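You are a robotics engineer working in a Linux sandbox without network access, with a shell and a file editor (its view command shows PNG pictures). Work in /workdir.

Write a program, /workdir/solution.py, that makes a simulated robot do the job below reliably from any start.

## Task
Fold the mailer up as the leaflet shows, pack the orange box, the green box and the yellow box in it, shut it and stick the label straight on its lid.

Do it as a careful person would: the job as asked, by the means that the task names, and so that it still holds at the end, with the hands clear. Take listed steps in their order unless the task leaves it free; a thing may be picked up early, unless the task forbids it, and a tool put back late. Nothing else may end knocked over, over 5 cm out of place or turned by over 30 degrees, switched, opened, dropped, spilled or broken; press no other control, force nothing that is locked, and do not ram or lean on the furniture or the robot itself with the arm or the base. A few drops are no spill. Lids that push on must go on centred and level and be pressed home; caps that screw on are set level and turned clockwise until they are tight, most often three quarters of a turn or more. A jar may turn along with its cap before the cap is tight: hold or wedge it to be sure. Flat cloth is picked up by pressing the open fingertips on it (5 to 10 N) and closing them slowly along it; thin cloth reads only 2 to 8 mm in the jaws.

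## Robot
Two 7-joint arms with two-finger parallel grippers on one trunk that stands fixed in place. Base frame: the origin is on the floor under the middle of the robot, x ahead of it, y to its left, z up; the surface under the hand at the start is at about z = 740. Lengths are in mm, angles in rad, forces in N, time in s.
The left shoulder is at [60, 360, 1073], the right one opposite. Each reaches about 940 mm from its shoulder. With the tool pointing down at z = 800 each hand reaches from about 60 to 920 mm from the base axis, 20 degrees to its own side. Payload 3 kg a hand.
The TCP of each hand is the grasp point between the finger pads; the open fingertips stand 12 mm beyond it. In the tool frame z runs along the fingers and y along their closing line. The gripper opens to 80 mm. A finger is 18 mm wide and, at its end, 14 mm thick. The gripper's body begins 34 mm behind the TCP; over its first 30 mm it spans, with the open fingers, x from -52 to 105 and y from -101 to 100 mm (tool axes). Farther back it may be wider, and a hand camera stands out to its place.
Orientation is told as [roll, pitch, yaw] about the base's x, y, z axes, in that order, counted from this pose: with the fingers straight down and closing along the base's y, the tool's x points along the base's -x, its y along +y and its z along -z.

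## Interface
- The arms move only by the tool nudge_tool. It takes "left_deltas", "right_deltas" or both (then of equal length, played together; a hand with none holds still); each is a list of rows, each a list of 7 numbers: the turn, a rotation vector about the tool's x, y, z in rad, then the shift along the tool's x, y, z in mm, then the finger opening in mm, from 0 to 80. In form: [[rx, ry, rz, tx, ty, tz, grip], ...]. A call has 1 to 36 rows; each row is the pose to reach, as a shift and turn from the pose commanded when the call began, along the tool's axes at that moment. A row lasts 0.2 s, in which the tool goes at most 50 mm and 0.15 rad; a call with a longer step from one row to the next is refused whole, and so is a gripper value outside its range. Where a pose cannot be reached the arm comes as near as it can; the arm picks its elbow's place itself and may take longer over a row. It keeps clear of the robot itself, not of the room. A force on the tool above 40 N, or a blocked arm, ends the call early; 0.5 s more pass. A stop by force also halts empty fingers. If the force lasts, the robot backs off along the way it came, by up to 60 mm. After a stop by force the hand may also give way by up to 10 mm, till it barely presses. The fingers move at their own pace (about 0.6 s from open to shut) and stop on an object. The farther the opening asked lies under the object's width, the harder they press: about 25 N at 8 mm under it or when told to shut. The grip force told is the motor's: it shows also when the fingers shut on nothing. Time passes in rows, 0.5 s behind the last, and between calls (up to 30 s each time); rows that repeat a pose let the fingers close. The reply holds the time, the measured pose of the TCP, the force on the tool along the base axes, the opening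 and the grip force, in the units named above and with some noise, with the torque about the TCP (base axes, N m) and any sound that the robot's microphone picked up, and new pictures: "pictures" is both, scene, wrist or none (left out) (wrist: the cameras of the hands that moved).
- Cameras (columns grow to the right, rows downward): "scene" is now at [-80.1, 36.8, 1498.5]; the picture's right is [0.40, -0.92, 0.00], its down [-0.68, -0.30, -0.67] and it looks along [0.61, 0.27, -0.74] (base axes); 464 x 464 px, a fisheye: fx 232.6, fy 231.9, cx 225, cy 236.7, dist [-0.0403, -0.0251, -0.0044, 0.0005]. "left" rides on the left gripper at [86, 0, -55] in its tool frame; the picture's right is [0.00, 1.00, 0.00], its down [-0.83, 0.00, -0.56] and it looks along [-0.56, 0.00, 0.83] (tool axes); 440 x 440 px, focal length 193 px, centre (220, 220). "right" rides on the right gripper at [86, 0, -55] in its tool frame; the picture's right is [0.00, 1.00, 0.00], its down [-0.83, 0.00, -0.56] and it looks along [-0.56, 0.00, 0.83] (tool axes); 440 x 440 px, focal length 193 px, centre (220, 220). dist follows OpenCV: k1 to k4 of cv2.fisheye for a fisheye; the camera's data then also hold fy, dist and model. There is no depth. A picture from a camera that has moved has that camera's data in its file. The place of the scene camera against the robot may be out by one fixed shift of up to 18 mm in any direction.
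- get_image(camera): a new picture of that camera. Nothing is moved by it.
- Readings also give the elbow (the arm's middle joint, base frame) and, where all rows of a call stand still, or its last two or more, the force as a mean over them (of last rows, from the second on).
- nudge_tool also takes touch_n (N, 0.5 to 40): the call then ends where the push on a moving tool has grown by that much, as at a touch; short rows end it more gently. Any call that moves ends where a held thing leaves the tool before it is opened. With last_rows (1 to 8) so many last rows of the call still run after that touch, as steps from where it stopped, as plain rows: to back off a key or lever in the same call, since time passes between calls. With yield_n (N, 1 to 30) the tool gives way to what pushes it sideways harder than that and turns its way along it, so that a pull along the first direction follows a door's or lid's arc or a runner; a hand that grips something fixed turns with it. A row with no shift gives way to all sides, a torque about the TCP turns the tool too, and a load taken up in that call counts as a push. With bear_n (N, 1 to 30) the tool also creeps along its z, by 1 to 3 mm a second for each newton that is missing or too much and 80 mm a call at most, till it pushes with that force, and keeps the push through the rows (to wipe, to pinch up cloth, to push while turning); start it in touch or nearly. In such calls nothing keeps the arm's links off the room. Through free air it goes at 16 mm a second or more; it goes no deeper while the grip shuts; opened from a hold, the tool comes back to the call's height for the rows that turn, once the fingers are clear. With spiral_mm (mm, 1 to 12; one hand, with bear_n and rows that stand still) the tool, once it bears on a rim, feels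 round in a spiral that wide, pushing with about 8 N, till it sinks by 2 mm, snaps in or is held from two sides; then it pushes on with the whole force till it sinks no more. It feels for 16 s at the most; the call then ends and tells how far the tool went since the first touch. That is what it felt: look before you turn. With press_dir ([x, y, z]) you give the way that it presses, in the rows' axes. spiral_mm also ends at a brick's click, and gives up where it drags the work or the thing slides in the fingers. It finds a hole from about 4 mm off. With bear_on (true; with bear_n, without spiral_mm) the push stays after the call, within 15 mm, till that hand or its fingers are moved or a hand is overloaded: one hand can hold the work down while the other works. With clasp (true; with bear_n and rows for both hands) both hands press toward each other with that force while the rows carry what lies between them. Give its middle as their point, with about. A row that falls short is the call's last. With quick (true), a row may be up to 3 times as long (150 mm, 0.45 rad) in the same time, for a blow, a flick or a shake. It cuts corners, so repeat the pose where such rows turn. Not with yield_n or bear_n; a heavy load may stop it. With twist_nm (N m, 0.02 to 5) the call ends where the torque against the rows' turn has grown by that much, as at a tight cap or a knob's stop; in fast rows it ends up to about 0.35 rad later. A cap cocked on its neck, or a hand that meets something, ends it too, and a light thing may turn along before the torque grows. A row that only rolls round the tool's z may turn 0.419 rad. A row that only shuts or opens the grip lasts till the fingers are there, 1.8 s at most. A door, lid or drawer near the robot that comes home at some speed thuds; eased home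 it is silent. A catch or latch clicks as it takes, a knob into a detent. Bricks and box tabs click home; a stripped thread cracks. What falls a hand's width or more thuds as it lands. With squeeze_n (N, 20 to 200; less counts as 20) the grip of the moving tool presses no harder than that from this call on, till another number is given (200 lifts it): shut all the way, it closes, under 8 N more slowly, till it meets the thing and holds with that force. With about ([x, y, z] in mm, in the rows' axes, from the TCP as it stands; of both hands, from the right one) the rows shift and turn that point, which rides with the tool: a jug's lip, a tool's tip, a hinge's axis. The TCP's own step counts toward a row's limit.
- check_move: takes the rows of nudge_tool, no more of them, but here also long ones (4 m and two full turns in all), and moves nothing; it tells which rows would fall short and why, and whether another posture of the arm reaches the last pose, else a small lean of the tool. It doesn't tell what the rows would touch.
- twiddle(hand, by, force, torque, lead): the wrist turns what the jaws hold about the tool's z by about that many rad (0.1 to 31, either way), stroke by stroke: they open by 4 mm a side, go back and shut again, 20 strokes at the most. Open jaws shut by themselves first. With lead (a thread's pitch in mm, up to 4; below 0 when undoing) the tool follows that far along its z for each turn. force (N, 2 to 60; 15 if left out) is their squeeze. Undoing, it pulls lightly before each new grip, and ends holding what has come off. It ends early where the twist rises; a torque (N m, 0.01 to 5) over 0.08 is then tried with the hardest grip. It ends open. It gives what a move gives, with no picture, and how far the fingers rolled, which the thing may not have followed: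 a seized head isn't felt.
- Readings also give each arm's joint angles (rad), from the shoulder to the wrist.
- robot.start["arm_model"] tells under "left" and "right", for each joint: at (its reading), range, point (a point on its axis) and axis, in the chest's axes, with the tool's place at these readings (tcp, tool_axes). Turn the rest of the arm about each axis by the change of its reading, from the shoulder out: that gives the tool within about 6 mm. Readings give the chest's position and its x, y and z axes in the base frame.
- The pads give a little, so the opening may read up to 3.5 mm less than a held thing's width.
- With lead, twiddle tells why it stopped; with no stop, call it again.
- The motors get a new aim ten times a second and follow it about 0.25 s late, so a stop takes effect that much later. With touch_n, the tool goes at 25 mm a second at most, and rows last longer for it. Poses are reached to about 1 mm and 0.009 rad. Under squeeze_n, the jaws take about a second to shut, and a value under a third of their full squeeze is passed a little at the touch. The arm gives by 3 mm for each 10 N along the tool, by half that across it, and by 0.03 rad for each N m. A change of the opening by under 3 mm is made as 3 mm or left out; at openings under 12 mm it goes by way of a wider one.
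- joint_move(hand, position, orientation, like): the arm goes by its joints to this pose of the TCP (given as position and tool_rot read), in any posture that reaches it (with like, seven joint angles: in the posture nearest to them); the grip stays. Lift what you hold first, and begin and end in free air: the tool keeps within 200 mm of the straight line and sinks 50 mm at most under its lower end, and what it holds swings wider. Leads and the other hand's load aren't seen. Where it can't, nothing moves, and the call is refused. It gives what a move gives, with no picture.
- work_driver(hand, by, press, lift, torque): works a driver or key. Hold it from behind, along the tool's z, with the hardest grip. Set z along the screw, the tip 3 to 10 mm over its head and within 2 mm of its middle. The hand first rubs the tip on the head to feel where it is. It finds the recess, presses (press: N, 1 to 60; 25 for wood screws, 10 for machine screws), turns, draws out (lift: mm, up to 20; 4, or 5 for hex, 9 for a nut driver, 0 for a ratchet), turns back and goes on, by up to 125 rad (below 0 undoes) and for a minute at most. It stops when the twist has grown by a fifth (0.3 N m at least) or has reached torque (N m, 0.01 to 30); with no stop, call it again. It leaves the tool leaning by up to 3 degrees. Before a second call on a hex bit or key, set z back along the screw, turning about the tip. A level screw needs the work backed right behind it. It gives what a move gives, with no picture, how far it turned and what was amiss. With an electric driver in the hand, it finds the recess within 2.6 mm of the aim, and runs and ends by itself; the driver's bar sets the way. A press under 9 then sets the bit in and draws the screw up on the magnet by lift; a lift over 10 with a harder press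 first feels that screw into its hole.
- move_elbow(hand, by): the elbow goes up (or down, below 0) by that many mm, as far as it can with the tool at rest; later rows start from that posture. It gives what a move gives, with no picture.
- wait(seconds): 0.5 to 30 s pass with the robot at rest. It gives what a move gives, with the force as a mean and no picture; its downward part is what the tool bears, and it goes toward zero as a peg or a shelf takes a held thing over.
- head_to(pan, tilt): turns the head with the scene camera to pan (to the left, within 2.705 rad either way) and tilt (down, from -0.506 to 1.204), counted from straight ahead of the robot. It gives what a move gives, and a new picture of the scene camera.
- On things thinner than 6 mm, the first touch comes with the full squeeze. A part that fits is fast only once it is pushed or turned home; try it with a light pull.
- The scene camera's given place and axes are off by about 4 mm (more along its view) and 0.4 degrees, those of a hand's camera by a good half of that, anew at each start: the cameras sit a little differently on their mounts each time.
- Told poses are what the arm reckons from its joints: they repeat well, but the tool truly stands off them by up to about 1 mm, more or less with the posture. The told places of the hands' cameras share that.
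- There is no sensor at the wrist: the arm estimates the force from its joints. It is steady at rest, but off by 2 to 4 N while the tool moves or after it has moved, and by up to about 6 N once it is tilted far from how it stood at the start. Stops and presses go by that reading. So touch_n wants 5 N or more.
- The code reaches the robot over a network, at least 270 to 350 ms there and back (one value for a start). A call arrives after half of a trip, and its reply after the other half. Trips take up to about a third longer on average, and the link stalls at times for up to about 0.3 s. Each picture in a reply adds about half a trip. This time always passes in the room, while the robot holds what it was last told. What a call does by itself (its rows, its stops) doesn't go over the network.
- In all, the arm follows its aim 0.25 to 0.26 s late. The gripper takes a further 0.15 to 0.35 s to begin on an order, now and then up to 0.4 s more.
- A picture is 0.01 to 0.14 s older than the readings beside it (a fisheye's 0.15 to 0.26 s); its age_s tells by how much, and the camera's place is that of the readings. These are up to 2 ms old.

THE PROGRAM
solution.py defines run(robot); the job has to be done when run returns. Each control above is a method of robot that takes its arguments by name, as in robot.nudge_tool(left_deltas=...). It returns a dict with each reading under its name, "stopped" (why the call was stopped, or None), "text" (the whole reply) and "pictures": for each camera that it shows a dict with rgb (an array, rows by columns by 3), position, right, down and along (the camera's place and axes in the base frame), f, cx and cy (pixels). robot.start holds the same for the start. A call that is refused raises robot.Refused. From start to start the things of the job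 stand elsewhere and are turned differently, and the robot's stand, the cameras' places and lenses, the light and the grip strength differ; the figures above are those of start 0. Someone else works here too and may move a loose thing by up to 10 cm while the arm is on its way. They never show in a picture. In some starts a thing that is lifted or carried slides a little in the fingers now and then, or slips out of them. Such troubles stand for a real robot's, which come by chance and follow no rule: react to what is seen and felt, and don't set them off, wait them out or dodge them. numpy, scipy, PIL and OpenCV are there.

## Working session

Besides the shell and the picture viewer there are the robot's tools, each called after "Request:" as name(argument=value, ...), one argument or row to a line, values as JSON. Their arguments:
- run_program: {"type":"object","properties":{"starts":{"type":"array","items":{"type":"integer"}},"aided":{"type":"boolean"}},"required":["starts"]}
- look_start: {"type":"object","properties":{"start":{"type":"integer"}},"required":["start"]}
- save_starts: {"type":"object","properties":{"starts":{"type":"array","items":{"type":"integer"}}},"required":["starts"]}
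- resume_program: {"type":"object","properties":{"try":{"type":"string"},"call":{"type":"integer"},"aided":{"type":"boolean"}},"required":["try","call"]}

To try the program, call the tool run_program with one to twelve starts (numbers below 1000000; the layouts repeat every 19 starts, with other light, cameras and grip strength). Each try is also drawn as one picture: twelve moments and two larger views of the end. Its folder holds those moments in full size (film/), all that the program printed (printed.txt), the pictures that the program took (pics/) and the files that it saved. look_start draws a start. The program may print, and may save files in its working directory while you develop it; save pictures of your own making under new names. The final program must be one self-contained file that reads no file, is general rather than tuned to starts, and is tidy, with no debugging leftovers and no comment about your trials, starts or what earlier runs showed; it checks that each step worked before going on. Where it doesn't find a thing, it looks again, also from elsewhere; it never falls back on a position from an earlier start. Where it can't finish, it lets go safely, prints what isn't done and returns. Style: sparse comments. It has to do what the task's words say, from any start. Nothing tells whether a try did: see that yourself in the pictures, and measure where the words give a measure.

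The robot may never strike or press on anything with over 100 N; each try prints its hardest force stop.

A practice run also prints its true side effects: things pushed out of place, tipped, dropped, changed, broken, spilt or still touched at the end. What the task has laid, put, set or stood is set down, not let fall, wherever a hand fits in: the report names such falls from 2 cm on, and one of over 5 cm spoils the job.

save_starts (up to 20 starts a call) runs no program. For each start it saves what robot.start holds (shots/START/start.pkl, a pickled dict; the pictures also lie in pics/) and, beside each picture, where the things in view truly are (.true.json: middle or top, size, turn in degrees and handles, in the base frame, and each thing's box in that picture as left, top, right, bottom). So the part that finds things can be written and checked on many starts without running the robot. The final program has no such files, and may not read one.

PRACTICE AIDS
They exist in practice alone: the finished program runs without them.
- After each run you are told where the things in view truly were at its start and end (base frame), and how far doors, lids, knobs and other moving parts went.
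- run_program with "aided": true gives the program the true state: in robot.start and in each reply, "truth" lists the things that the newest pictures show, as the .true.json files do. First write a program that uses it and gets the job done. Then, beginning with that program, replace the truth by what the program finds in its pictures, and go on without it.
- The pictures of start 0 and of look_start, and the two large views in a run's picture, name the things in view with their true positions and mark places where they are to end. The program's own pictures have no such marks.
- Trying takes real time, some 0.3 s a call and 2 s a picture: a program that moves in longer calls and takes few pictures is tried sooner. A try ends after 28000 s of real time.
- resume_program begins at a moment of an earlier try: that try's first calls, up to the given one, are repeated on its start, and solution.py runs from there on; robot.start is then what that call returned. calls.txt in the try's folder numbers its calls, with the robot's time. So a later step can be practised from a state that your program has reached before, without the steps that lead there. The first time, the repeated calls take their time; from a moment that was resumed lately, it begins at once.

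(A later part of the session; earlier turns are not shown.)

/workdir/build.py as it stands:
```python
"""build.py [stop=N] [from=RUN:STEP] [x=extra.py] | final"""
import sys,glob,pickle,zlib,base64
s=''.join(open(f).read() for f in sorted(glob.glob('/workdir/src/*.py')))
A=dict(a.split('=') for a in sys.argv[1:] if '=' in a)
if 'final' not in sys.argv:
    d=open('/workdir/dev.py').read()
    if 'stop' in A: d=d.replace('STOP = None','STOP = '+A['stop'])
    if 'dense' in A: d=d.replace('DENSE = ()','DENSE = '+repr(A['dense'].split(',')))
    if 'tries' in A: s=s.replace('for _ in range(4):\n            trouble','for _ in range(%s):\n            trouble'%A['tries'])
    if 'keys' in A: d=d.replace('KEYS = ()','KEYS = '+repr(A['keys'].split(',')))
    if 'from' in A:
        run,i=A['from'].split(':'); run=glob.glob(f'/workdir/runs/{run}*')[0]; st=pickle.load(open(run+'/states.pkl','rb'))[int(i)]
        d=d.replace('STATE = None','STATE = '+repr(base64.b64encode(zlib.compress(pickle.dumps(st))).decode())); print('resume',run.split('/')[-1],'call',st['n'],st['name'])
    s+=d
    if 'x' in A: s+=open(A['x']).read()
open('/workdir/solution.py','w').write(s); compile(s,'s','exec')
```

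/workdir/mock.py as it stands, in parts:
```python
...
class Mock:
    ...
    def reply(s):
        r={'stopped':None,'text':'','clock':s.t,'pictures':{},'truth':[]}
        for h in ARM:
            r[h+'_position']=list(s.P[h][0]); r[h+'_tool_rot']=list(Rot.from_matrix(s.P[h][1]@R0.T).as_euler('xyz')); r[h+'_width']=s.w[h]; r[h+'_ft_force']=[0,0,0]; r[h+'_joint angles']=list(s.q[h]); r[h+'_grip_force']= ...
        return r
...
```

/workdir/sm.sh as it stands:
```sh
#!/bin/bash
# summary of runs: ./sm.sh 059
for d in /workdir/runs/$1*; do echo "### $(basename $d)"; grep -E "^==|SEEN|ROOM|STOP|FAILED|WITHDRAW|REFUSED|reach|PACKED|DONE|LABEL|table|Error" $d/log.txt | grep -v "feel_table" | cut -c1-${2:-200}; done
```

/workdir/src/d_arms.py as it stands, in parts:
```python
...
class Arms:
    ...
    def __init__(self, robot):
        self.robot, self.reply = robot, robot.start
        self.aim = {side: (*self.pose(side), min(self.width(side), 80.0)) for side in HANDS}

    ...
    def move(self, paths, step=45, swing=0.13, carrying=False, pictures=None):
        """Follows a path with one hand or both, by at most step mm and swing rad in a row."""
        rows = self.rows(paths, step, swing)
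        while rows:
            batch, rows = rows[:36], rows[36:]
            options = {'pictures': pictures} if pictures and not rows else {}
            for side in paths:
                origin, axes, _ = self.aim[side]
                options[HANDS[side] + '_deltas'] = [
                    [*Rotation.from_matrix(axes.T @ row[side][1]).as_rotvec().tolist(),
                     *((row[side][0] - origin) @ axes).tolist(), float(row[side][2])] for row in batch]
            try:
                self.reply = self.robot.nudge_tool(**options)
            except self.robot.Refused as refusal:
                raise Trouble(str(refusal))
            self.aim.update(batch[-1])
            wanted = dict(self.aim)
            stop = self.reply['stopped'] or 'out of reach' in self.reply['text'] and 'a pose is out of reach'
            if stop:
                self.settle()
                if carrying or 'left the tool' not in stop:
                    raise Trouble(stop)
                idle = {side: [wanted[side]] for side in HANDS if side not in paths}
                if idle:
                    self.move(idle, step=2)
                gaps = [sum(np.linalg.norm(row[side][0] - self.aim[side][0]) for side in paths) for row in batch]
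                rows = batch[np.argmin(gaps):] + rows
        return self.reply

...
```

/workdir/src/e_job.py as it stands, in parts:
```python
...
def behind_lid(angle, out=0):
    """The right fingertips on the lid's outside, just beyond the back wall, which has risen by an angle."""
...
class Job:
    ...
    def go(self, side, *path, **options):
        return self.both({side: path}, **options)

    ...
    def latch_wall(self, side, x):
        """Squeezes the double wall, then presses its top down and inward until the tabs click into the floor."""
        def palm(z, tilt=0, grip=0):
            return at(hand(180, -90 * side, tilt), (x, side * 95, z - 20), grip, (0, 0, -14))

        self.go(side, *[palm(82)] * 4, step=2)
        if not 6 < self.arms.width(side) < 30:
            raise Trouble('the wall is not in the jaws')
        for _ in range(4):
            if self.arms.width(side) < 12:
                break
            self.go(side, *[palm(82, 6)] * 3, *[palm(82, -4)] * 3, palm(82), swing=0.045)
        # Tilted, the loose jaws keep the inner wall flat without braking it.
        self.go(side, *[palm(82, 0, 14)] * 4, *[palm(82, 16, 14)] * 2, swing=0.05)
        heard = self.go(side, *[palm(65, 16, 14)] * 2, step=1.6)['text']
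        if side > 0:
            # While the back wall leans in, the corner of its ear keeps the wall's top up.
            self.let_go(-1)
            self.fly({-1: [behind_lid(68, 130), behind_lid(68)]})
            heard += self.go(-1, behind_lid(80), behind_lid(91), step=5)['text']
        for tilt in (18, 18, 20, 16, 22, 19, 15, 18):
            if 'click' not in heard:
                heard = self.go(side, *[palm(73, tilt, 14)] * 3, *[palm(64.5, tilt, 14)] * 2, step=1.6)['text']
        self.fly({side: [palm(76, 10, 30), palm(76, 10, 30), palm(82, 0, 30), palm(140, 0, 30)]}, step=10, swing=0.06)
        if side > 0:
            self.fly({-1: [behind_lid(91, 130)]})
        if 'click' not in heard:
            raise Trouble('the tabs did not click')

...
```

```bash
cd /workdir && grep -h "^136" runs/084_start1/log.txt | cut -c1-200; python3 - <<'EOF'
s=open('src/d_arms.py').read()
s=s.replace("""        self.robot, self.reply = robot, robot.start
""","""        self.robot, self.reply, self.clicked = robot, robot.start, False
""")
s=s.replace("""            self.aim.update(batch[-1])
""","""            self.aim.update(batch[-1])
            self.clicked |= 'click' in self.reply['text']
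""")
open('src/d_arms.py','w').write(s)
s=open('src/e_job.py').read()
s=s.replace("""        self.go(side, *[palm(82)] * 4, step=2)
        if not 6""","""        self.arms.clicked = False
        self.go(side, *[palm(82)] * 4, step=2)
        if not 6""")
s=s.replace("heard = self.go(side, *[palm(65, 16, 14)] * 2, step=1.6)['text']\n        if side > 0:","self.go(side, *[palm(65, 16, 14)] * 2, step=1.6)\n        if side > 0:")
s=s.replace("heard += self.go(-1, behind_lid(80), behind_lid(91), step=5)['text']","self.go(-1, behind_lid(80), behind_lid(91), step=5)")
s=s.replace("""            if 'click' not in heard:
                heard = self.go(side, *[palm(73, tilt, 14)] * 3, *[palm(64.5, tilt, 14)] * 2, step=1.6)['text']""","""            if not self.arms.clicked:
                self.go(side, *[palm(73, tilt, 14)] * 3, *[palm(64.5, tilt, 14)] * 2, step=1.6)""")
s=s.replace("if 'click' not in heard:","if not self.arms.clicked:")
open('src/e_job.py','w').write(s)
EOF
grep -n "def latch_wall" -A36 src/e_job.py; cat t_route.py; cat src/c_find.py
```

```text
136 t=481 let_go:737  lF=-4,2,30 r[5] e=0.1,1.1,-0.8 w=79.9  heard: click, click
518:    def latch_wall(self, side, x):
519-        """Squeezes the double wall, then presses its top down and inward until the tabs click into the floor."""
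520-        def palm(z, tilt=0, grip=0):
521-            return at(hand(180, -90 * side, tilt), (x, side * 95, z - 20), grip, (0, 0, -14))
522-
523-        self.arms.clicked = False
524-        self.go(side, *[palm(82)] * 4, step=2)
525-        if not 6 < self.arms.width(side) < 30:
526-            raise Trouble('the wall is not in the jaws')
527-        for _ in range(4):
528-            if self.arms.width(side) < 12:
529-                break
530-            self.go(side, *[palm(82, 6)] * 3, *[palm(82, -4)] * 3, palm(82), swing=0.045)
531-        # Tilted, the loose jaws keep the inner wall flat without braking it.
532-        self.go(side, *[palm(82, 0, 14)] * 4, *[palm(82, 16, 14)] * 2, swing=0.05)
533-        self.go(side, *[palm(65, 16, 14)] * 2, step=1.6)
534-        if side > 0:
535-            # While the back wall leans in, the corner of its ear keeps the wall's top up.
536-            self.let_go(-1)
537-            self.fly({-1: [behind_lid(68, 130), behind_lid(68)]})
538-            self.go(-1, behind_lid(80), behind_lid(91), step=5)
539-        for tilt in (18, 18, 20, 16, 22, 19, 15, 18):
540-            if not self.arms.clicked:
541-                self.go(side, *[palm(73, tilt, 14)] * 3, *[palm(64.5, tilt, 14)] * 2, step=1.6)
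542-        self.fly({side: [palm(76, 10, 30), palm(76, 10, 30), palm(82, 0, 30), palm(140, 0, 30)]}, step=10, swing=0.06)
543-        if side > 0:
544-            self.fly({-1: [behind_lid(91, 130)]})
545-        if not self.arms.clicked:
546-            raise Trouble('the tabs did not click')
547-
548-    # -- Packing --
549-
550-    def choose_grip(self, name):
551-        """The box's frame turned so that the hand comes from the end with most room, and the opening to use."""
552-        box, (_, _, back, _), width = self.boxes[name], SLOTS[name], BOXES[name][1]
553-        others = [place(ring(*np.divide(BOXES[other], 2), 16, 4), pose) for other, pose in self.boxes.items() if pose and other != name]
554-        obstacles = np.vstack([*others, surface(mailer_bodies(self.mailer)), place(ring(80, 60), self.label)])
import pickle,types,numpy as np,time
from lk import m
LAY=pickle.load(open('v/layouts.pkl','rb'))
rooms=list(m.ROOM)
def upd(j,room):
    M=j.mailer
    if room=='front': M['front']=86
    if room=='wing': M['wing',-1]=30
    if room=='back': M['back']=82
    for s,n in ((1,'left'),(-1,'right')):
        if room==n+' ears': M['front ear',s]=M['back ear',s]=88
        if room==n+' wall': M['outer',s]=M['top',s]=M['inner',s]=90
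    if room=='pack': j.boxes={}
for k in range(19):
    Y=LAY[k]; j=m.Job.__new__(m.Job); j.mailer=dict(dict.fromkeys(list(m.PANELS)[1:],0.0),z=740.); j.mailer.update(Y['mailer'])
    j.table,j.board,j.label=dict(Y['table']),dict(Y['board']),dict(Y['label']); j.boxes=dict.fromkeys(m.BOXES); out=[]
    for i,room in enumerate(rooms):
        goal,gap=j.best_place(rooms[i:],[100] if i==0 else np.arange(75,256,10))
        if i==0 or not j.gaps(room,j.mailer)[0]>min(8,gap-3):
            poses,g=j.route(goal); direct=len(poses)<=len(m.slide(j.mailer,goal))+1
            out.append('%s(%.0f,%.0f)g%.0f r%.0f%s'%(room,goal['x'],goal['y'],gap,g,'' if direct else 'L')); j.mailer.update(goal)
        upd(j,room)
    print(k,' | '.join(out))


# ---- Finding things ----

BOXES = {'orange': (78, 46), 'green': (64, 42), 'yellow': (56, 36)}
BOARD = block((-65, 65), (-140, 140), (0, 8))
LABEL = block((-57, 57), (-38, 38), [0])


def best_angle(views, state, crease):
    """The angle of one crease that explains the brown best; the present one unless another is clearly better."""
    weights = [(2 * view.maps['brown'] - 1) * view.clear for view in views]

    def score(angle):
        bodies = mailer_bodies({**state, crease: angle})
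        return sum((view.cover(bodies) * weight).sum() for view, weight in zip(views, weights))

    other = max(range(-30, 125, 6), key=lambda angle: score(angle) - 0.5 * abs(angle - state[crease]))
    return float(other) if score(other) > score(state[crease]) + 60 else state[crease]


def find_mailer(views, state, moved=(), span=None):
    """The mailer near a guess, with the creases that may have moved; with a span it is sought that far off."""
    state = dict(state)
    if span:
        points = local(surface(mailer_bodies(state)), state) * (0.96, 0.96, 1)
        points[:, 2] = np.round(points[:, 2] / 25) * 25
        yaws = state['yaw'] + np.arange(-60, 61, 5)
        state.update(match(views, [('brown', 1, points)], (state['x'], state['y']), span, yaws, 8)[0])
    doubts = {'x': 20, 'y': 20, 'yaw': 5}
    doubts.update({name: 8 if name in moved else 2 for name in PANELS if name in moved or state.get(name)})
    state = fit(views, 'warm', mailer_bodies, state, doubts, (12, 8, 5))
    for _ in range(3):
        before = dict(state)
        for crease in moved:
            state[crease] = best_angle(views, state, crease)
        settled = state == before
        state = fit(views, 'warm', mailer_bodies, state, doubts, (5, 3, 2, 2))
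        if settled:
            break
    # Boxes and label are not brown.
    contents = block((-58, 58), (-45, 45), [77]) if state['lid'] > 60 else block((-58, 58), (-90, 90), (3, 20))
    return state if overlap(views, 'brown', mailer_bodies(state), place(contents, state)) > 0.9 else None


def find_table(views, mailer):
    """A frame on the table's near edge, at y = 0."""
    xs, ys = np.arange(mailer['x'] - 350, mailer['x'], 1.0), np.arange(-400.0, 401, 8)
    grid = block(xs, ys, [TABLE]).reshape(len(xs), len(ys), 3)
    # The head sees roughly where the top begins; only the hands see its edge without the face below it.
    top = from_above([view for view in views if view.camera.name == 'scene'], 'light', grid + (10, 0, 0)) > -0.35
    rise = 0
    for view in views:
        if view.camera.name != 'scene':
            pixels = view.project(grid)
            light, clear = sample(view.maps['light'], pixels), sample(view.clear * (1 - view.maps['brown']), pixels)
            rise = rise + np.clip(light[6:] - light[:-6], 0, 0.3) * (clear[6:] * clear[:-6] > 0.99) * top[6:]
    best = None, 0.05 * len(ys)
    for yaw in np.arange(-8, 8.1, 0.5):
        votes = sum(np.roll(column, round(y * sin(yaw))) for column, y in zip(rise.T, ys))
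        votes = np.convolve(votes, np.ones(5) / 5, 'same')
        if votes.max() > best[1]:
            best = dict(x=xs[votes.argmax() + 3], y=0.0, z=TABLE, yaw=yaw), votes.max()
    return best[0]


def seek(views, pattern, table, yaws, cell):
    """Matches a pattern anywhere on the table."""
    return match(views, pattern, (table['x'] + 260, 0), (230, 640), yaws, cell)


def find_board(views, table):
    pose, score = seek(views, [('blue', 1, ring(52, 128, 8)), ('blue', -1, ring(80, 155, 8))], table, range(0, 180, 6), 8)
    if score > 0.3:
        return fit(views, 'blue', lambda state: [place(BOARD, state)], pose, dict(x=10, y=10, yaw=4))


def find_feeder(views, table):
    """The label's frame on the feeder, x away from its free end."""
    body = np.vstack([patch(-25, 78, y, y + 6, 72) for y in (-53, 47)] + [patch(66, 78, -45, 45, 72)])
    pattern = [('dark', 1, body), ('dark', 0.5, patch(-20, 70, -45, 45, 20)), ('dark', -1, patch(-20, 48, -28, 28, 75)),
               ('dark', -0.3, ring(100, 100, 75))]
    pose, score = seek(views, pattern, table, range(-60, 61, 6), 6)
    if score > 0.5:
        return dict(pose, z=TABLE + 75.5)


def label_map(view):
    view.maps['label'] = 2.5 * np.clip(cv2.morphologyEx(view.maps['light'], cv2.MORPH_CLOSE, np.ones((9, 9))), -0.3, 0.5)


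def find_label(views, guess):
    for view in views:
        label_map(view)
    pose = fit(views, 'label', lambda state: [place(LABEL, state)], guess, dict(x=15, y=15, yaw=8), (14, 10, 6, 3, 2, 2))
    seen = sum(len(edges(view, 'label', [place(LABEL, pose)], 1.5)[0]) for view in views)
    if seen > 0.5 * sum(len(contour(view, [place(LABEL, pose)])[0]) for view in views):
        return pose


def box_body(name, pose):
    length, width = BOXES[name]
    return place(block((-length / 2, length / 2), (-width / 2, width / 2), (0, 16)), pose)


def vivid(view, name):
    """A box's colour where it is too bright to be card in shadow."""
    return view.maps[name] * (view.rgb.max(2) > 0.4 * view.camera.grey)


def find_box(view, name, guess, board, span=(140, 140)):
    """A box in a close view, within a span of a guess."""
    length, width = BOXES[name]
    first, last = COLOURS[name][:2]
    tint = view.tinted(first - 8, last + 8, 0.2, 9)
    near = view.cover([place(block((-span[0], span[0]), (-span[1], span[1]), (0, 24)), guess)]) * view.clear
    count, parts = cv2.connectedComponents(np.uint8(cv2.dilate(tint * near, np.ones((3, 3)))))
    sizes = np.bincount(parts.ravel(), (vivid(view, name) * near).ravel(), count)
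    pattern = [('box', 1, patch(-length / 2, length / 2, -width / 2, width / 2, 16, 3))]
    for part in np.argsort(-sizes)[:min(3, (sizes > 40).sum())]:
        view.maps['box'] = np.zeros_like(tint)
        paint(view.maps['box'], np.argwhere((parts == part) & (tint > 0))[:, ::-1] + 0.5, 1)
        pose = match([view], pattern, (guess['x'], guess['y']), [max(span)] * 2, range(0, 180, 6), 3)[0]
        if (abs(local((pose['x'], pose['y'], 0), board)[:2]) < (65, 140)).all():
            pose['z'] += 8
        pose = fit([view], 'box', lambda state: [box_body(name, state)], pose, dict(x=10, y=10, yaw=10), (10, 8, 5, 3, 2))
        if overlap([view], 'box', [box_body(name, pose)]) > 0.55:
            return pose


def packed(views, name, mailer):
    inside = place(block((-58, 58), (-90, 90), (3, 20)), mailer)
    return sum((vivid(view, name) * view.cover([inside]) * view.clear).sum() for view in views) > 20
```

```bash
cd /workdir && python3 build.py
```

```text
(no output)
```

Request:
run_program(
  starts=[7,8,10,12],
  aided=true,
)

```text
start 7: the program ran to its end; ended at 999 s after 283 calls; force stops 0; side effects: none; picture: runs/085_start7/film.png
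truly, at the start (base frame, mm): mailer middle [571.0, -93.0, 741.0], turned -115.0 degrees; orange box middle [587.0, -420.0, 756.0], turned -79.0 degrees; mailer inside top [574.0, -95.0, 743.0], turned -115.0 degrees; green box middle [670.0, -408.0, 756.0], turned -86.0 degrees; yellow box middle [753.0, -395.0, 756.0], turned -80.0 degrees; label middle [662.0, 282.0, 815.0], turned -86.0 degrees; mailer right inner wall middle [479.0, -287.0, 741.0], turned to 0.0 degrees (shut 90.0, open 0.0); mailer right wall top middle [495.0, -251.0, 741.0], turned to 0.0 degrees (shut 90.0, open 0.0); mailer right outer wall middle [513.0, -215.0, 741.0], turned to 0.0 degrees (shut 90.0, open 0.0); mailer right front ear middle [431.0, -163.0, 741.0], turned to -0.0 degrees (shut 90.0, open 0.0); mailer right back ear middle [605.0, -246.0, 741.0], turned to 0.0 degrees (shut 90.0, open 0.0); mailer left inner wall middle [663.0, 100.0, 741.0], turned to 0.0 degrees (shut 90.0, open 0.0); label feeder middle [688.0, 284.0, 777.0], turned -86.0 degrees; mailer left wall top middle [646.0, 64.0, 741.0], turned to 0.0 degrees (shut 90.0, open 0.0); mailer left outer wall middle [629.0, 28.0, 741.0], turned to 0.0 degrees (shut 90.0, open 0.0); mailer left front ear middle [536.0, 59.0, 741.0], turned to -0.0 degrees (shut 90.0, open 0.0)
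truly, at the end (base frame, mm): label middle [469.0, -103.0, 814.0], turned -86.0 degrees; mailer left wall top middle [463.0, -7.0, 815.0], turned to 79.7 degrees (shut 90.0, open 0.0); mailer left lid wing middle [465.0, -16.0, 785.0], turned to 90.6 degrees (shut 90.0, open 0.0); mailer left outer wall middle [462.0, -4.0, 778.0], turned to 89.7 degrees (shut 90.0, open 0.0); mailer left inner wall middle [463.0, -11.0, 780.0], turned to 99.6 degrees (shut 90.0, open 0.0); mailer lid middle [470.0, -102.0, 812.0], turned to 91.5 degrees (shut 90.0, open 0.0); mailer back wall middle [530.0, -98.0, 778.0], turned to 90.7 degrees (shut 90.0, open 0.0); mailer front wall middle [408.0, -107.0, 778.0], turned to 89.4 degrees (shut 90.0, open 0.0); service kit board middle [671.0, -408.0, 744.0], turned -82.0 degrees; mailer right wall top middle [476.0, -197.0, 815.0], turned to 80.3 degrees (shut 90.0, open 0.0); label feeder middle [688.0, 284.0, 777.0], turned -86.0 degrees; mailer right outer wall middle [477.0, -200.0, 778.0], turned to 89.7 degrees (shut 90.0, open 0.0); mailer right inner wall middle [476.0, -193.0, 780.0], turned to 99.0 degrees (shut 90.0, open 0.0)
truly, parts that move: mailer right inner wall turns from 90 (shut) to 0 (open) degrees: 0 at the start, 0 to 134.1 on the way, 99 at the end; mailer right wall top turns from 90 (shut) to 0 (open) degrees: 0 at the start, -1 to 80.8 on the way, 80.3 at the end; mailer right outer wall turns from 90 (shut) to 0 (open) degrees: 0 at the start, -3.7 to 90.4 on the way, 89.7 at the end; mailer right front ear turns from 90 (shut) to 0 (open) degrees: -0 at the start, -39 to 155.1 on the way, 89.6 at the end; mailer right back ear turns from 90 (shut) to 0 (open) degrees: 0 at the start, -18.8 to 138.7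 on the way, 89.6 at the end; mailer left inner wall turns from 90 (shut) to 0 (open) degrees: 0 at the start, 0 to 134.4 on the way, 99.6 at the end; mailer left wall top turns from 90 (shut) to 0 (open) degrees: 0 at the start, -1 to 82.7 on the way, 79.7 at the end; mailer left outer wall turns from 90 (shut) to 0 (open) degrees: 0 at the start, -0.4 to 90.4 on the way, 89.7 at the end
done

start 8: the program ran to its end; ended at 1263 s after 350 calls; force stops 1, the hardest at 44 N; side effects: none; picture: runs/085_start8/film.png
truly, at the start (base frame, mm): mailer middle [518.0, -83.0, 741.0], turned -77.0 degrees; orange box middle [575.0, -469.0, 756.0], turned -56.0 degrees; mailer inside top [521.0, -82.0, 743.0], turned -77.0 degrees; green box middle [647.0, -426.0, 756.0], turned -63.0 degrees; yellow box middle [720.0, -383.0, 756.0], turned -57.0 degrees; label middle [647.0, 320.0, 815.0], turned -73.0 degrees; mailer right front ear middle [450.0, -224.0, 741.0], turned to -0.0 degrees (shut 90.0, open 0.0); mailer right inner wall middle [564.0, -292.0, 741.0], turned to 0.0 degrees (shut 90.0, open 0.0); mailer right wall top middle [556.0, -254.0, 741.0], turned to 0.0 degrees (shut 90.0, open 0.0); mailer right outer wall middle [547.0, -215.0, 741.0], turned to 0.0 degrees (shut 90.0, open 0.0); mailer left front ear middle [397.0, 16.0, 741.0], turned to -0.0 degrees (shut 90.0, open 0.0); mailer left outer wall middle [488.0, 49.0, 741.0], turned to 0.0 degrees (shut 90.0, open 0.0); mailer left wall top middle [480.0, 88.0, 741.0], turned to 0.0 degrees (shut 90.0, open 0.0); mailer left inner wall middle [471.0, 126.0, 741.0], turned to 0.0 degrees (shut 90.0, open 0.0); service kit board middle [648.0, -426.0, 744.0],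 turned -59.0 degrees; mailer front wall middle [422.0, -104.0, 741.0], turned to 0.0 degrees (shut 90.0, open 0.0)
truly, at the end (base frame, mm): label middle [509.0, -109.0, 814.0], turned -87.0 degrees; mailer left wall top middle [502.0, -12.0, 815.0], turned to 75.0 degrees (shut 90.0, open 0.0); mailer left outer wall middle [501.0, -9.0, 778.0], turned to 89.8 degrees (shut 90.0, open 0.0); mailer left inner wall middle [502.0, -16.0, 780.0], turned to 104.3 degrees (shut 90.0, open 0.0); mailer lid middle [508.0, -107.0, 812.0], turned to 91.5 degrees (shut 90.0, open 0.0); service kit board middle [648.0, -426.0, 744.0], turned -59.0 degrees; mailer back wall middle [568.0, -104.0, 778.0], turned to 90.7 degrees (shut 90.0, open 0.0); mailer front wall middle [445.0, -111.0, 778.0], turned to 89.4 degrees (shut 90.0, open 0.0); mailer right wall top middle [512.0, -203.0, 815.0], turned to 84.8 degrees (shut 90.0, open 0.0); label feeder middle [672.0, 328.0, 777.0], turned -73.0 degrees; mailer right outer wall middle [513.0, -206.0, 778.0], turned to 89.6 degrees (shut 90.0, open 0.0); mailer right inner wall middle [512.0, -199.0, 779.0], turned to 94.7 degrees (shut 90.0, open 0.0)
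truly, parts that move: mailer right front ear turns from 90 (shut) to 0 (open) degrees: -0 at the start, -35.2 to 154.6 on the way, 89.6 at the end; mailer right inner wall turns from 90 (shut) to 0 (open) degrees: 0 at the start, 0 to 137.4 on the way, 94.7 at the end; mailer right wall top turns from 90 (shut) to 0 (open) degrees: 0 at the start, -1 to 86 on the way, 84.8 at the end; mailer right outer wall turns from 90 (shut) to 0 (open) degrees: 0 at the start, -1.4 to 90.5 on the way, 89.6 at the end; mailer left front ear turns from 90 (shut) to 0 (open) degrees: -0 at the start, -35.2 to 149.2 on the way, 89.6 at the end; mailer left outer wall turns from 90 (shut) to 0 (open) degrees: 0 at the start, -0.1 to 90.4 on the way, 89.8 at the end; mailer left wall top turns from 90 (shut) to 0 (open) degrees: 0 at the start, -1 to 79.8 on the way, 75 at the end; mailer left inner wall turns from 90 (shut) to 0 (open) degrees: 0 at the start, 0 to 132 on the way, 104.3 at the end
done

start 10: the program ran to its end; ended at 946 s after 260 calls; force stops 0; side effects: none; picture: runs/085_start10/film.png
truly, at the start (base frame, mm): mailer middle [550.0, 70.0, 741.0], turned -55.0 degrees; orange box middle [550.0, -244.0, 756.0], turned -86.0 degrees; mailer inside top [553.0, 73.0, 743.0], turned -55.0 degrees; green box middle [634.0, -243.0, 756.0], turned -93.0 degrees; yellow box middle [718.0, -242.0, 756.0], turned -87.0 degrees; label middle [663.0, 475.0, 815.0], turned -93.0 degrees; service kit board middle [635.0, -243.0, 744.0], turned -89.0 degrees; mailer right inner wall middle [674.0, -104.0, 741.0], turned to 0.0 degrees (shut 90.0, open 0.0); mailer right wall top middle [651.0, -72.0, 741.0], turned to 0.0 degrees (shut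 90.0, open 0.0); mailer right front ear middle [542.0, -86.0, 741.0], turned to -0.0 degrees (shut 90.0, open 0.0); mailer right outer wall middle [628.0, -40.0, 741.0], turned to 0.0 degrees (shut 90.0, open 0.0); mailer left back ear middle [557.0, 226.0, 741.0], turned to 0.0 degrees (shut 90.0, open 0.0); mailer left wall top middle [448.0, 213.0, 741.0], turned to 0.0 degrees (shut 90.0, open 0.0); mailer left outer wall middle [471.0, 180.0, 741.0], turned to 0.0 degrees (shut 90.0, open 0.0); mailer left inner wall middle [425.0, 245.0, 741.0], turned to 0.0 degrees (shut 90.0, open 0.0); mailer left lid wing middle [642.0, 276.0, 741.0], turned to 0.0 degrees (shut 90.0, open 0.0)
truly, at the end (base frame, mm): mailer middle [507.0, 126.0, 741.0], turned -90.0 degrees; orange box middle [514.0, 78.0, 751.0], turned 177.0 degrees; mailer inside top [511.0, 126.0, 743.0], turned -90.0 degrees; green box middle [508.0, 174.0, 751.0], turned -176.0 degrees; yellow box middle [506.0, 127.0, 751.0], turned -180.0 degrees; label middle [663.0, 475.0, 815.0], turned -93.0 degrees; mailer left lid wing middle [571.0, 240.0, 875.0], turned to -0.9 degrees (shut 90.0, open 0.0); mailer right lid wing middle [544.0, 39.0, 875.0], turned to 89.9 degrees (shut 90.0, open 0.0); mailer tuck flap middle [548.0, 126.0, 957.0], turned to 48.6 degrees (shut 90.0, open 0.0); mailer right wall top middle [507.0, 31.0, 815.0], turned to 79.1 degrees (shut 90.0, open 0.0); mailer left wall top middle [507.0, 221.0, 815.0], turned to 82.8 degrees (shut 90.0, open 0.0); mailer lid middle [571.0, 126.0, 874.0], turned to -1.1 degrees (shut 90.0, open 0.0); mailer right outer wall middle [507.0, 27.0, 778.0], turned to 89.7 degrees (shut 90.0, open 0.0); mailer left outer wall middle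 [507.0, 224.0, 778.0], turned to 89.7 degrees (shut 90.0, open 0.0); mailer right inner wall middle [507.0, 34.0, 780.0], turned to 100.2 degrees (shut 90.0, open 0.0); mailer left inner wall middle [507.0, 217.0, 779.0], turned to 96.6 degrees (shut 90.0, open 0.0)
truly, parts that move: mailer right inner wall turns from 90 (shut) to 0 (open) degrees: 0 at the start, 0 to 138.5 on the way, 100.2 at the end; mailer right wall top turns from 90 (shut) to 0 (open) degrees: 0 at the start, -1 to 80.1 on the way, 79.1 at the end; mailer right front ear turns from 90 (shut) to 0 (open) degrees: -0 at the start, -45.8 to 151.5 on the way, 89.6 at the end; mailer right outer wall turns from 90 (shut) to 0 (open) degrees: 0 at the start, -2.5 to 90.4 on the way, 89.7 at the end; mailer left back ear turns from 90 (shut) to 0 (open) degrees: 0 at the start, -14.7 to 148.5 on the way, 89.6 at the end; mailer left wall top turns from 90 (shut) to 0 (open) degrees: 0 at the start, -1.1 to 84.9 on the way, 82.8 at the end; mailer left outer wall turns from 90 (shut) to 0 (open) degrees: 0 at the start, -1 to 90.4 on the way, 89.7 at the end; mailer left inner wall turns from 90 (shut) to 0 (open) degrees: 0 at the start, 0 to 134.4 on the way, 96.6 at the end
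Stopped in 15 fold the right wing: it does not look as it should

start 12: the program ran to its end; ended at 425 s after 101 calls; force stops 1, the hardest at 40 N; side effects: none; picture: runs/085_start12/film.png
truly, at the start (base frame, mm): mailer middle [383.0, -130.0, 741.0], turned -106.0 degrees; orange box middle [579.0, -443.0, 756.0], turned 115.0 degrees; mailer inside top [387.0, -131.0, 743.0], turned -106.0 degrees; green box middle [501.0, -474.0, 756.0], turned 108.0 degrees; yellow box middle [423.0, -505.0, 756.0], turned 114.0 degrees; label middle [508.0, 277.0, 815.0], turned -85.0 degrees; mailer left back ear middle [510.0, -39.0, 741.0], turned to 0.0 degrees (shut 90.0, open 0.0); mailer left outer wall middle [421.0, 0.0, 741.0], turned to 0.0 degrees (shut 90.0, open 0.0); mailer back wall middle [477.0, -157.0, 741.0], turned to -0.0 degrees (shut 90.0, open 0.0); mailer left wall top middle [432.0, 38.0, 741.0], turned to 0.0 degrees (shut 90.0, open 0.0); mailer left lid wing middle [602.0, -75.0, 741.0], turned to 0.0 degrees (shut 90.0, open 0.0); mailer left inner wall middle [444.0, 76.0, 741.0], turned to 0.0 degrees (shut 90.0, open 0.0); mailer right inner wall middle [323.0, -335.0, 741.0], turned to 0.0 degrees (shut 90.0, open 0.0); mailer lid middle [570.0, -185.0, 741.0], turned to -0.0 degrees (shut 90.0, open 0.0); mailer right wall top middle [334.0, -297.0, 741.0], turned to 0.0 degrees (shut 90.0, open 0.0); mailer left front ear middle [325.0, 15.0, 741.0], turned to -0.0 degrees (shut 90.0, open 0.0)
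truly, at the end (base frame, mm): mailer middle [489.0, -117.0, 742.0], turned -90.0 degrees; orange box middle [579.0, -443.0, 756.0], turned 115.0 degrees; mailer inside top [493.0, -117.0, 743.0], turned -90.0 degrees; green box middle [501.0, -474.0, 756.0], turned 108.0 degrees; yellow box middle [423.0, -505.0, 756.0], turned 114.0 degrees; label middle [508.0, 277.0, 815.0], turned -85.0 degrees; label feeder middle [534.0, 280.0, 777.0], turned -85.0 degrees; mailer right front ear middle [416.0, -237.0, 777.0], turned to -26.0 degrees (shut 90.0, open 0.0); mailer right inner wall middle [491.0, -331.0, 742.0], turned to -0.0 degrees (shut 90.0, open 0.0); mailer right wall top middle [490.0, -292.0, 742.0], turned to 0.0 degrees (shut 90.0, open 0.0); mailer right outer wall middle [490.0, -252.0, 742.0], turned to 0.0 degrees (shut 90.0, open 0.0); mailer right back ear middle [587.0, -239.0, 742.0], turned to 0.0 degrees (shut 90.0, open 0.0); service kit board middle [500.0, -475.0, 744.0], turned 112.0 degrees; mailer right lid wing middle [684.0, -216.0, 766.0], turned to 60.6 degrees (shut 90.0, open 0.0); mailer front wall middle [427.0, -118.0, 778.0], turned to 90.0 degrees (shut 90.0, open 0.0); mailer left inner wall middle [487.0, 97.0, 742.0], turned to 0.7 degrees (shut 90.0, open 0.0)
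truly, parts that move: mailer left back ear turns from 90 (shut) to 0 (open) degrees: 0 at the start, 0 to 0.4 on the way, 0.4 at the end; mailer left outer wall turns from 90 (shut) to 0 (open) degrees: 0 at the start, 0 to 0.1 on the way, 0.1 at the end; mailer back wall turns from 90 (shut) to 0 (open) degrees: -0 at the start, -0 to 0.5 on the way, -0 at the end; mailer left wall top turns from 90 (shut) to 0 (open) degrees: 0 at the start, -0.8 to 0 on the way, -0.7 at the end; mailer left lid wing turns from 90 (shut) to 0 (open) degrees: 0 at the start, 0 to 0 on the way, 0 at the end; mailer left inner wall turns from 90 (shut) to 0 (open) degrees: 0 at the start, 0 to 0.9 on the way, 0.7 at the end; mailer right inner wall turns from 90 (shut) to 0 (open) degrees: 0 at the start, 0 to 0 on the way, -0 at the end; mailer lid turns from 90 (shut) to 0 (open) degrees: -0 at the start, -0.2 to 0.3 on the way, 0.2 at the end
Stopped in 4 raise the back wall: it does not look as it should
```

```bash
cd /workdir && ./sm.sh 085_start10 200 | sed -n '/== 14/,$p'; ./sm.sh 085_start12 200 | sed -n '/== 2/,$p'; ./sm.sh 085_start8 150 | grep -E "==|STOP|WITHDRAW|reach" | grep -v "held thing"
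```

```text
== 14 fold the tuck flap call 211
   ROOM lid now 30 best (505.3,5.0,0.0) 30
   SEEN (505.8,125.5,0.0) true (506.0,125.0,0.0) tilt 0 ov=0.86 F=92/? B=89/? tuck=47/50 lFE=86/? lBE=84/? lO=91/90 lT=64/83 lI=104/97 rFE=85/? rBE=84/? rO=92/90 rT=68/80 rI=103/99 cpu 0.8
== 15 fold the right wing call 220
   ROOM lid now 30 best (505.3,5.0,0.0) 30
   SEEN (507.0,126.6,0.3) true (507.0,125.0,0.0) tilt 0 ov=0.87 F=92/? B=90/? tuck=47/49 lFE=87/? lBE=84/? lO=91/90 lT=63/83 lI=104/97 rFE=85/? rBE=84/? rW=80/88 rO=91/90 rT=67/80 rI=103/100 cpu 0.6
   ROOM lid now 30 best (505.3,0.0,0.0) 30
   SEEN (507.2,126.1,0.3) true (507.0,125.0,0.0) tilt 0 ov=0.87 F=92/? B=90/? tuck=47/49 lFE=87/? lBE=85/? lO=92/90 lT=63/83 lI=104/97 rFE=85/? rBE=84/? rW=81/89 rO=91/90 rT=67/80 rI=103/100 cpu 0.8
   ROOM lid now 31 best (505.3,0.0,0.0) 30
   SEEN (507.4,126.2,0.0) true (507.0,125.0,0.0) tilt 0 ov=0.87 F=91/? B=90/? tuck=47/49 lFE=86/? lBE=84/? lO=91/90 lT=62/83 lI=105/97 rFE=85/? rBE=84/? rW=81/90 rO=92/90 rT=66/79 rI=104/100 cpu 0.9
   ROOM lid now 31 best (505.3,5.0,0.0) 30
   SEEN (507.5,126.4,0.1) true (507.0,126.0,0.0) tilt 0 ov=0.88 F=91/? B=90/? tuck=47/49 lFE=86/? lBE=85/? lO=91/90 lT=61/83 lI=105/97 rFE=85/? rBE=84/? rW=83/90 rO=92/90 rT=66/79 rI=104/100 cpu 0.8
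   WITHDRAW it does not look as it should run:1488 <lambda>:1339 attempt:1329
FAILED fold the right wing it does not look as it should
== 2 raise the front wall call 12
   SEEN (355.3,-128.7,-0.2) true (355.0,-129.0,0.0) tilt 0 ov=0.96 F=92/? lFE=-26/-26 rFE=-27/-26 cpu 0.8
== 3 raise a wing call 23
   ROOM wing now -7 best (487.6,-112.9,0.5) 23
   SEEN (487.8,-114.1,0.4) true (488.0,-114.0,0.0) tilt 0 ov=0.96 F=91/? lFE=-26/-26 rFE=-26/-26 cpu 0.3
   ROOM wing now 22 best (487.6,-112.9,0.5) 23
   SEEN (487.0,-115.4,0.3) true (487.0,-116.0,0.0) tilt 0 ov=0.96 F=91/? lFE=-26/-26 rFE=-26/-26 rW=19/? cpu 0.5
== 4 raise the back wall call 37
   ROOM back now 17 best (477.6,-118.0,0.5) 20
   SEEN (488.1,-114.9,0.6) true (488.0,-116.0,0.0) tilt 0 ov=0.96 F=91/? lFE=-26/-26 rFE=-26/-26 rW=58/? cpu 1.1
   ROOM back now 17 best (477.6,-118.0,0.5) 20
   SEEN (487.8,-115.1,0.7) true (488.0,-116.0,1.0) tilt 0 ov=0.96 F=91/? lFE=-26/-26 rFE=-26/-26 rW=60/? cpu 1.1
   ROOM back now 17 best (477.6,-118.0,0.5) 20
78 t=319 lift_back:959  l[11] e=0.6,-0.2,9.4 w=79.8 r[11] e=-0.3,-5.7,0.5 w=0.0 STOP stopped in row 10 (left hand): the force on the tool passed its limit at 40 N (the reading
   WITHDRAW stopped in row 10 (left hand): the force on the tool passed  attempt:1321 raise_back:971 lift_back:959 both:692 move:559
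   SEEN (488.5,-115.7,0.8) true (488.0,-117.0,1.0) tilt 0 ov=0.95 F=91/? lFE=-26/-26 rFE=-26/-26 rW=60/? cpu 1.8
   ROOM back now 18 best (477.6,-118.0,0.5) 20
   SEEN (489.0,-115.9,0.6) true (489.0,-117.0,0.0) tilt 0 ov=0.95 F=91/? lFE=-26/-26 rFE=-26/-26 rW=62/? cpu 1.4
   WITHDRAW it does not look as it should run:1488 <lambda>:1339 attempt:1329
FAILED raise the back wall it does not look as it should
== 0 find the things call 0
== 1 lay the blank square call 4
== 2 raise the front wall call 12
== 3 raise a wing call 21
== 4 raise the back wall call 42
== 5 fold in the right ears call 60
== 6 fold in the left ears call 81
== 7 stand the walls upright call 106
== 8 fold and lock the left wall call 116
   WITHDRAW the wall is not in the jaws attempt:1321 <lambda>:1365 fold_wall:1046 latch_wall:1105
== 9 flatten the right wing call 169
== 10 fold and lock the right wall call 178
== 11 pack the orange box call 206
== 12 pack the green box call 216
== 13 pack the yellow box call 228
== 14 fold the tuck flap call 238
== 15 fold the right wing call 247
== 16 fold the left wing call 257
== 17 shut the lid call 297
304 t=1104 shut_lid:1253  l[19] e=42.2,-0.1,88.7 w=46.9 lF=-0,-0,6 rF=-4,-5,6 STOP stopped in row 5 (left hand): the force on the tool passed its limi
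   WITHDRAW stopped in row 5 (left hand): the force on the tool passed i attempt:1321 shut_lid:1253 go:695 both:692 move:559
== 18 peel the label call 320
== 19 stick the label on call 326
== 20 check the label call 347
```

```bash
cd /workdir && cat src/b_pics.py lk.py
```

```text
# ---- Pictures ----

# Ranges of hue and strength in the plane of log(red / green) and log(blue / green).
COLOURS = {'brown': (-80, -30, 0.17, 1.2), 'blue': (105, 160, 0.25, 9), 'orange': (-60, -15, 0.7, 9),
           'yellow': (-100, -70, 0.6, 9), 'green': (-180, -125, 0.4, 9)}


class Camera:
    """What is learnt about a camera: its white, and how far it sits off its told place."""

    def __init__(self, name, picture):
        self.name = name
        rgb = cv2.blur(picture['rgb'], (3, 3)).reshape(-1, 3) + 1.0
        rgb = rgb[(rgb[:, 1] > 80) & (rgb.max(1) < 252)]
        counts, edges, _ = np.histogram2d(*np.log(rgb[:, ::2] / rgb[:, 1:2]).T, 60, [(-0.3, 0.3)] * 2)
        peak = np.unravel_index(cv2.GaussianBlur(counts, (0, 0), 1.5).argmax(), counts.shape)
        red, blue = np.exp(edges[list(peak)] + 0.005)
        self.white, self.grey = np.float32([red, 1, blue]), np.float32(np.median(rgb[:, 1]))
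        self.fix = np.zeros(7)  # shift, turn, and by how many pixels things look too fat


class View:
    def __init__(self, camera, picture, opening=None):
        self.camera, self.picture = camera, picture
        self.centre = np.array(picture['position'], float)
        self.axes = np.array([picture[key] for key in ('right', 'down', 'along')], float)
        self.rgb = (picture['rgb'] / camera.white).astype(np.float32) + 1
        smooth = cv2.GaussianBlur(self.rgb, (0, 0), 0.7)
        red, blue = np.log(smooth[..., ::2] / smooth[..., 1:2]).transpose(2, 0, 1)
        self.hue, self.strength = np.degrees(np.arctan2(blue, red)), np.hypot(red, blue) * (smooth.max(2) > 25)
        self.maps = {name: self.tinted(*limits) for name, limits in COLOURS.items()}
        self.maps['warm'] = np.clip((self.rgb[..., 0] - self.rgb[..., 2]) / (self.rgb[..., 0] + 10), -0.05, 0.4) / 0.35
        self.maps['light'] = np.log(self.rgb.mean(2) / camera.grey)
        self.maps['dark'] = np.float32((self.maps['light'] < -0.6) & (self.strength < 0.35))
        self.clear = np.ones(self.hue.shape, np.float32)
        if opening is not None:
            self.hide_hand(opening)

    def tinted(self, first, last, weakest, strongest):
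        return np.float32((self.hue > first) & (self.hue < last) & (self.strength > weakest) & (self.strength < strongest))

    def hide_hand(self, opening):
        axes = np.array([(0, 1, 0), (-0.828, 0, -0.561), (-0.561, 0, 0.828)])
        parts = [block((-19, 19), (-150, 150), (-31, -32))]
        for inner in (opening / 2 - 2, -opening / 2 + 2):
            outer = inner + np.sign(inner or 1) * np.array([19, 32])
            parts.append(np.vstack([block((-11, 11), (inner, outer[0]), [14]), block((-12, 12), (inner, outer[1]), [-32])]))
        for part in parts:
            seen = (part - (86, 0, -55)) @ axes.T
            paint(self.clear, seen[:, :2] / seen[:, 2:] * self.picture['f'] + (self.picture['cx'], self.picture['cy']), 0)
        self.clear[-50:] = 0

    def project(self, points):
        picture, fix = self.picture, self.camera.fix
        seen = (points - self.centre) @ self.axes.T - fix[:3]
        x, y, z = np.moveaxis(seen - np.cross(np.radians(fix[3:6]), seen), -1, 0)
        if picture.get('model') == 'fisheye':
            radius = np.hypot(x, y) + 1e-9
            angle = np.arctan2(radius, z)
            scale = angle * np.polyval([*picture['dist'][::-1], 1], angle ** 2) / radius
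        else:
            scale = 1 / np.maximum(z, 10)
        return np.stack([picture['cx'] + picture['f'] * x * scale,
                         picture['cy'] + picture.get('fy', picture['f']) * y * scale], -1)

    def cover(self, bodies):
        """The mask of convex bodies."""
        mask = np.zeros(self.clear.shape, np.float32)
        for pixels in np.split(self.project(np.vstack(bodies)), np.cumsum([len(b) for b in bodies[:-1]], dtype=int)):
            paint(mask, pixels, 1)
        return mask


def paint(image, pixels, value):
    hull = cv2.convexHull(np.int32(np.round((pixels - 0.5) * 16)))
    cv2.fillConvexPoly(image, hull, value, shift=4)


def sample(image, pixels):
    grid = np.float32(pixels - 0.5).reshape(len(pixels), -1, 2)
    return cv2.remap(image, grid, None, cv2.INTER_LINEAR).reshape(pixels.shape[:-1])


def from_above(views, key, grid):
    """The mean of one map over the views, at a grid of points."""
    total, count = 0, 0
    for view in views:
        pixels = view.project(grid)
        clear = sample(view.clear, pixels)
        total, count = total + clear * sample(view.maps[key], pixels), count + clear
    return np.float32(total / np.maximum(count, 0.9))


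def match(views, pattern, centre, span, yaws, cell):
    """Where a pattern of (map, weight, points) fits best on the table: the pose and its score."""
    reach = int(max(np.hypot(*points[:, :2].T).max() for _, _, points in pattern) / cell) + 2
    xs, ys = (middle + cell * np.arange(-(half // cell) - reach, half // cell + reach + 1)
              for middle, half in zip(centre, span))
    layers = []
    for key, weight, points in pattern:
        for z in np.unique(points[:, 2]):
            seen = from_above(views, key, np.stack(np.meshgrid(xs, ys, TABLE + z, indexing='ij'), -1)[:, :, 0])
            layers.append((seen, weight / len(points), points[points[:, 2] == z]))
    best = None, -np.inf
    for yaw in yaws:
        scores = 0
        for seen, weight, points in layers:
            kernel = np.zeros((2 * reach + 1,) * 2, np.float32)
            np.add.at(kernel, tuple(np.round(points @ turn(UP, -yaw) / cell + reach).astype(int).T[:2]), weight)
            scores = scores + cv2.matchTemplate(seen, kernel, cv2.TM_CCORR)
        i, j = np.unravel_index(scores.argmax(), scores.shape)
        if scores[i, j] > best[1]:
            best = dict(x=xs[i + reach], y=ys[j + reach], z=TABLE, yaw=float(yaw)), scores[i, j]
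    return best


def contour(view, bodies):
    """Points along the silhouette, as mixes of the bodies' corners, and their outward normals."""
    pixels = view.project(np.vstack(bodies))
    mixes, normals, first = [], [], 0
    for body in bodies:
        hull = first + cv2.convexHull(np.float32(pixels[first:first + len(body)]), returnPoints=False).ravel()
        first += len(body)
        for i, j in zip(hull, np.roll(hull, -1)):
            along = pixels[j] - pixels[i]
            length = np.linalg.norm(along)
            count = min(int(length / 3), 100)
            for share in (np.arange(count) + 0.5) / max(count, 1):
                mix = np.zeros(len(pixels))
                mix[i], mix[j] = 1 - share, share
                mixes.append(mix)
                normals.append((along[1] / length, -along[0] / length))
    return np.reshape(mixes, (-1, len(pixels))), np.reshape(normals, (-1, 2))


def edges(view, key, bodies, reach):
    """Where one map falls off near the silhouette: the mixes, the normals and the pixels found."""
    mixes, normals = contour(view, bodies)
    if not len(mixes):
        return mixes, normals, normals
    pixels = view.project(mixes @ np.vstack(bodies))
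    steps = np.arange(-reach - 1.5, reach + 1.6, 0.5)
    probes = pixels[:, None] + steps[:, None] * normals[:, None]
    profile = sample(cv2.GaussianBlur(view.maps[key], (0, 0), 0.8), probes)
    fall = profile[:, :-4] - profile[:, 4:]
    peak = (fall * (1 - 0.3 * (steps[2:-2] / reach) ** 2))[:, 1:-1].argmax(1) + 1
    before, top, after = (fall[np.arange(len(fall)), peak + i] for i in (-1, 0, 1))
    offset = steps[peak + 2] + 0.25 * np.clip((before - after) / np.minimum(before + after - 2 * top, -1e-6), -2, 2)
    good = (top > 0.3) & (sample(view.clear, probes).min(1) > 0.99)
    good &= sample(view.cover(bodies), probes[:, steps > 1.9]).max(1) < 0.5
    return mixes[good], normals[good], (pixels + offset[:, None] * normals)[good]


def fit(views, key, shape, state, doubts, reaches=(8, 5, 3, 2, 2), calibrate=False):
    """Fits the silhouette of shape(state) to the views; doubts gives the free values and their spreads."""
    cameras = list({view.camera: None for view in views}) if calibrate else []
    names, state = list(doubts), dict(state)
    values = np.concatenate([[state[name] for name in names]] + [camera.fix for camera in cameras])
    prior, spread = values.copy(), list(doubts.values())
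    for camera in cameras:
        spread += [10, 10, 10, 0.4, 0.4, 0.4, 0.5] if camera.name == 'scene' else [2, 2, 2.5, 0.25, 0.25, 0.25, 0.5]
    spread = np.array(spread, float)

    def adopt(values):
        state.update(zip(names, values))
        for camera, fix in zip(cameras, np.reshape(values[len(names):], (-1, 7))):
            camera.fix = fix.copy()
        return shape(state)

    def misses(values):
        corners = np.vstack(adopt(values))
        return np.concatenate([((view.project(mixes @ corners) - found) * normals).sum(1) + view.camera.fix[6]
                               for view, (mixes, normals, found) in zip(views, seen)])

    for reach in reaches:
        seen = [edges(view, key, adopt(values), reach) for view in views]
        miss = misses(values)
        slopes = np.array([(misses(values + step) - miss) * 100 for step in np.diag(spread / 100)]).T
        move = np.zeros(len(values))
        for _ in range(4):
            weights = 0.5 / (1 + ((miss + slopes @ move) / (0.3 * reach)) ** 2) ** 2
            weighted = slopes.T * weights
            move = -np.linalg.solve(weighted @ slopes + np.eye(len(values)), weighted @ miss + (values - prior) / spread)
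        values = values + move * spread
    adopt(values)
    return state


def overlap(views, key, bodies, excused=None):
    """How well the bodies and the colour near them cover each other, from 0 to 1; in one place any colour will do."""
    both = either = 0
    for view in views:
        mask = view.cover(bodies)
        colour = view.maps[key] * cv2.dilate(mask, np.ones((25, 25), np.uint8))
        if excused is not None:
            colour = np.maximum(colour, mask * view.cover([excused]))
        both, either = both + (mask * colour * view.clear).sum(), either + (np.maximum(mask, colour) * view.clear).sum()
    return both / max(either, 1)
import pickle,glob,cv2,numpy as np,types,sys
src=''.join(open(f).read() for f in sorted(glob.glob('/workdir/src/*.py')))
m=types.ModuleType('m'); exec(compile(src,'m','exec'),m.__dict__)
def load(r):
    f=open(glob.glob(f'/workdir/runs/*{r}*')[0]+'/looks.pkl','rb'); out=[]
    while True:
        try: out.append(pickle.load(f))
        except EOFError: return out
def states(r): return pickle.load(open(glob.glob(f'/workdir/runs/*{r}*')[0]+'/states.pkl','rb'))
def views(d):
    cams={}
    for n,c in d['cams'].items(): cams[n]=m.Camera.__new__(m.Camera); cams[n].__dict__.update(c)
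    return [m.View(cams[n],{**p,'rgb':cv2.imdecode(p['rgb'],1)},o) for n,p,o in d['pics']]
def show(rows,name='a'):
    R=[]
    for row in rows:
        ims=[]
        for im in row:
            if im.ndim==2: im=np.dstack([np.uint8(np.clip(im,0,1)*255)]*3)
            ims.append(cv2.resize(np.uint8(im),(440,440)))
        R.append(np.hstack(ims))
    w=max(r.shape[1] for r in R); R=[np.pad(r,((0,0),(0,w-r.shape[1]),(0,0))) for r in R]
    cv2.imwrite(f'/workdir/v/{name}.png',np.vstack(R)[...,::-1])
def tint(v):
    im=v.picture['rgb'].copy()//2
    for k,c in (('orange',(255,0,0)),('green',(0,255,0)),('yellow',(255,255,0))): im[v.maps[k]>0]=c
    return im
```

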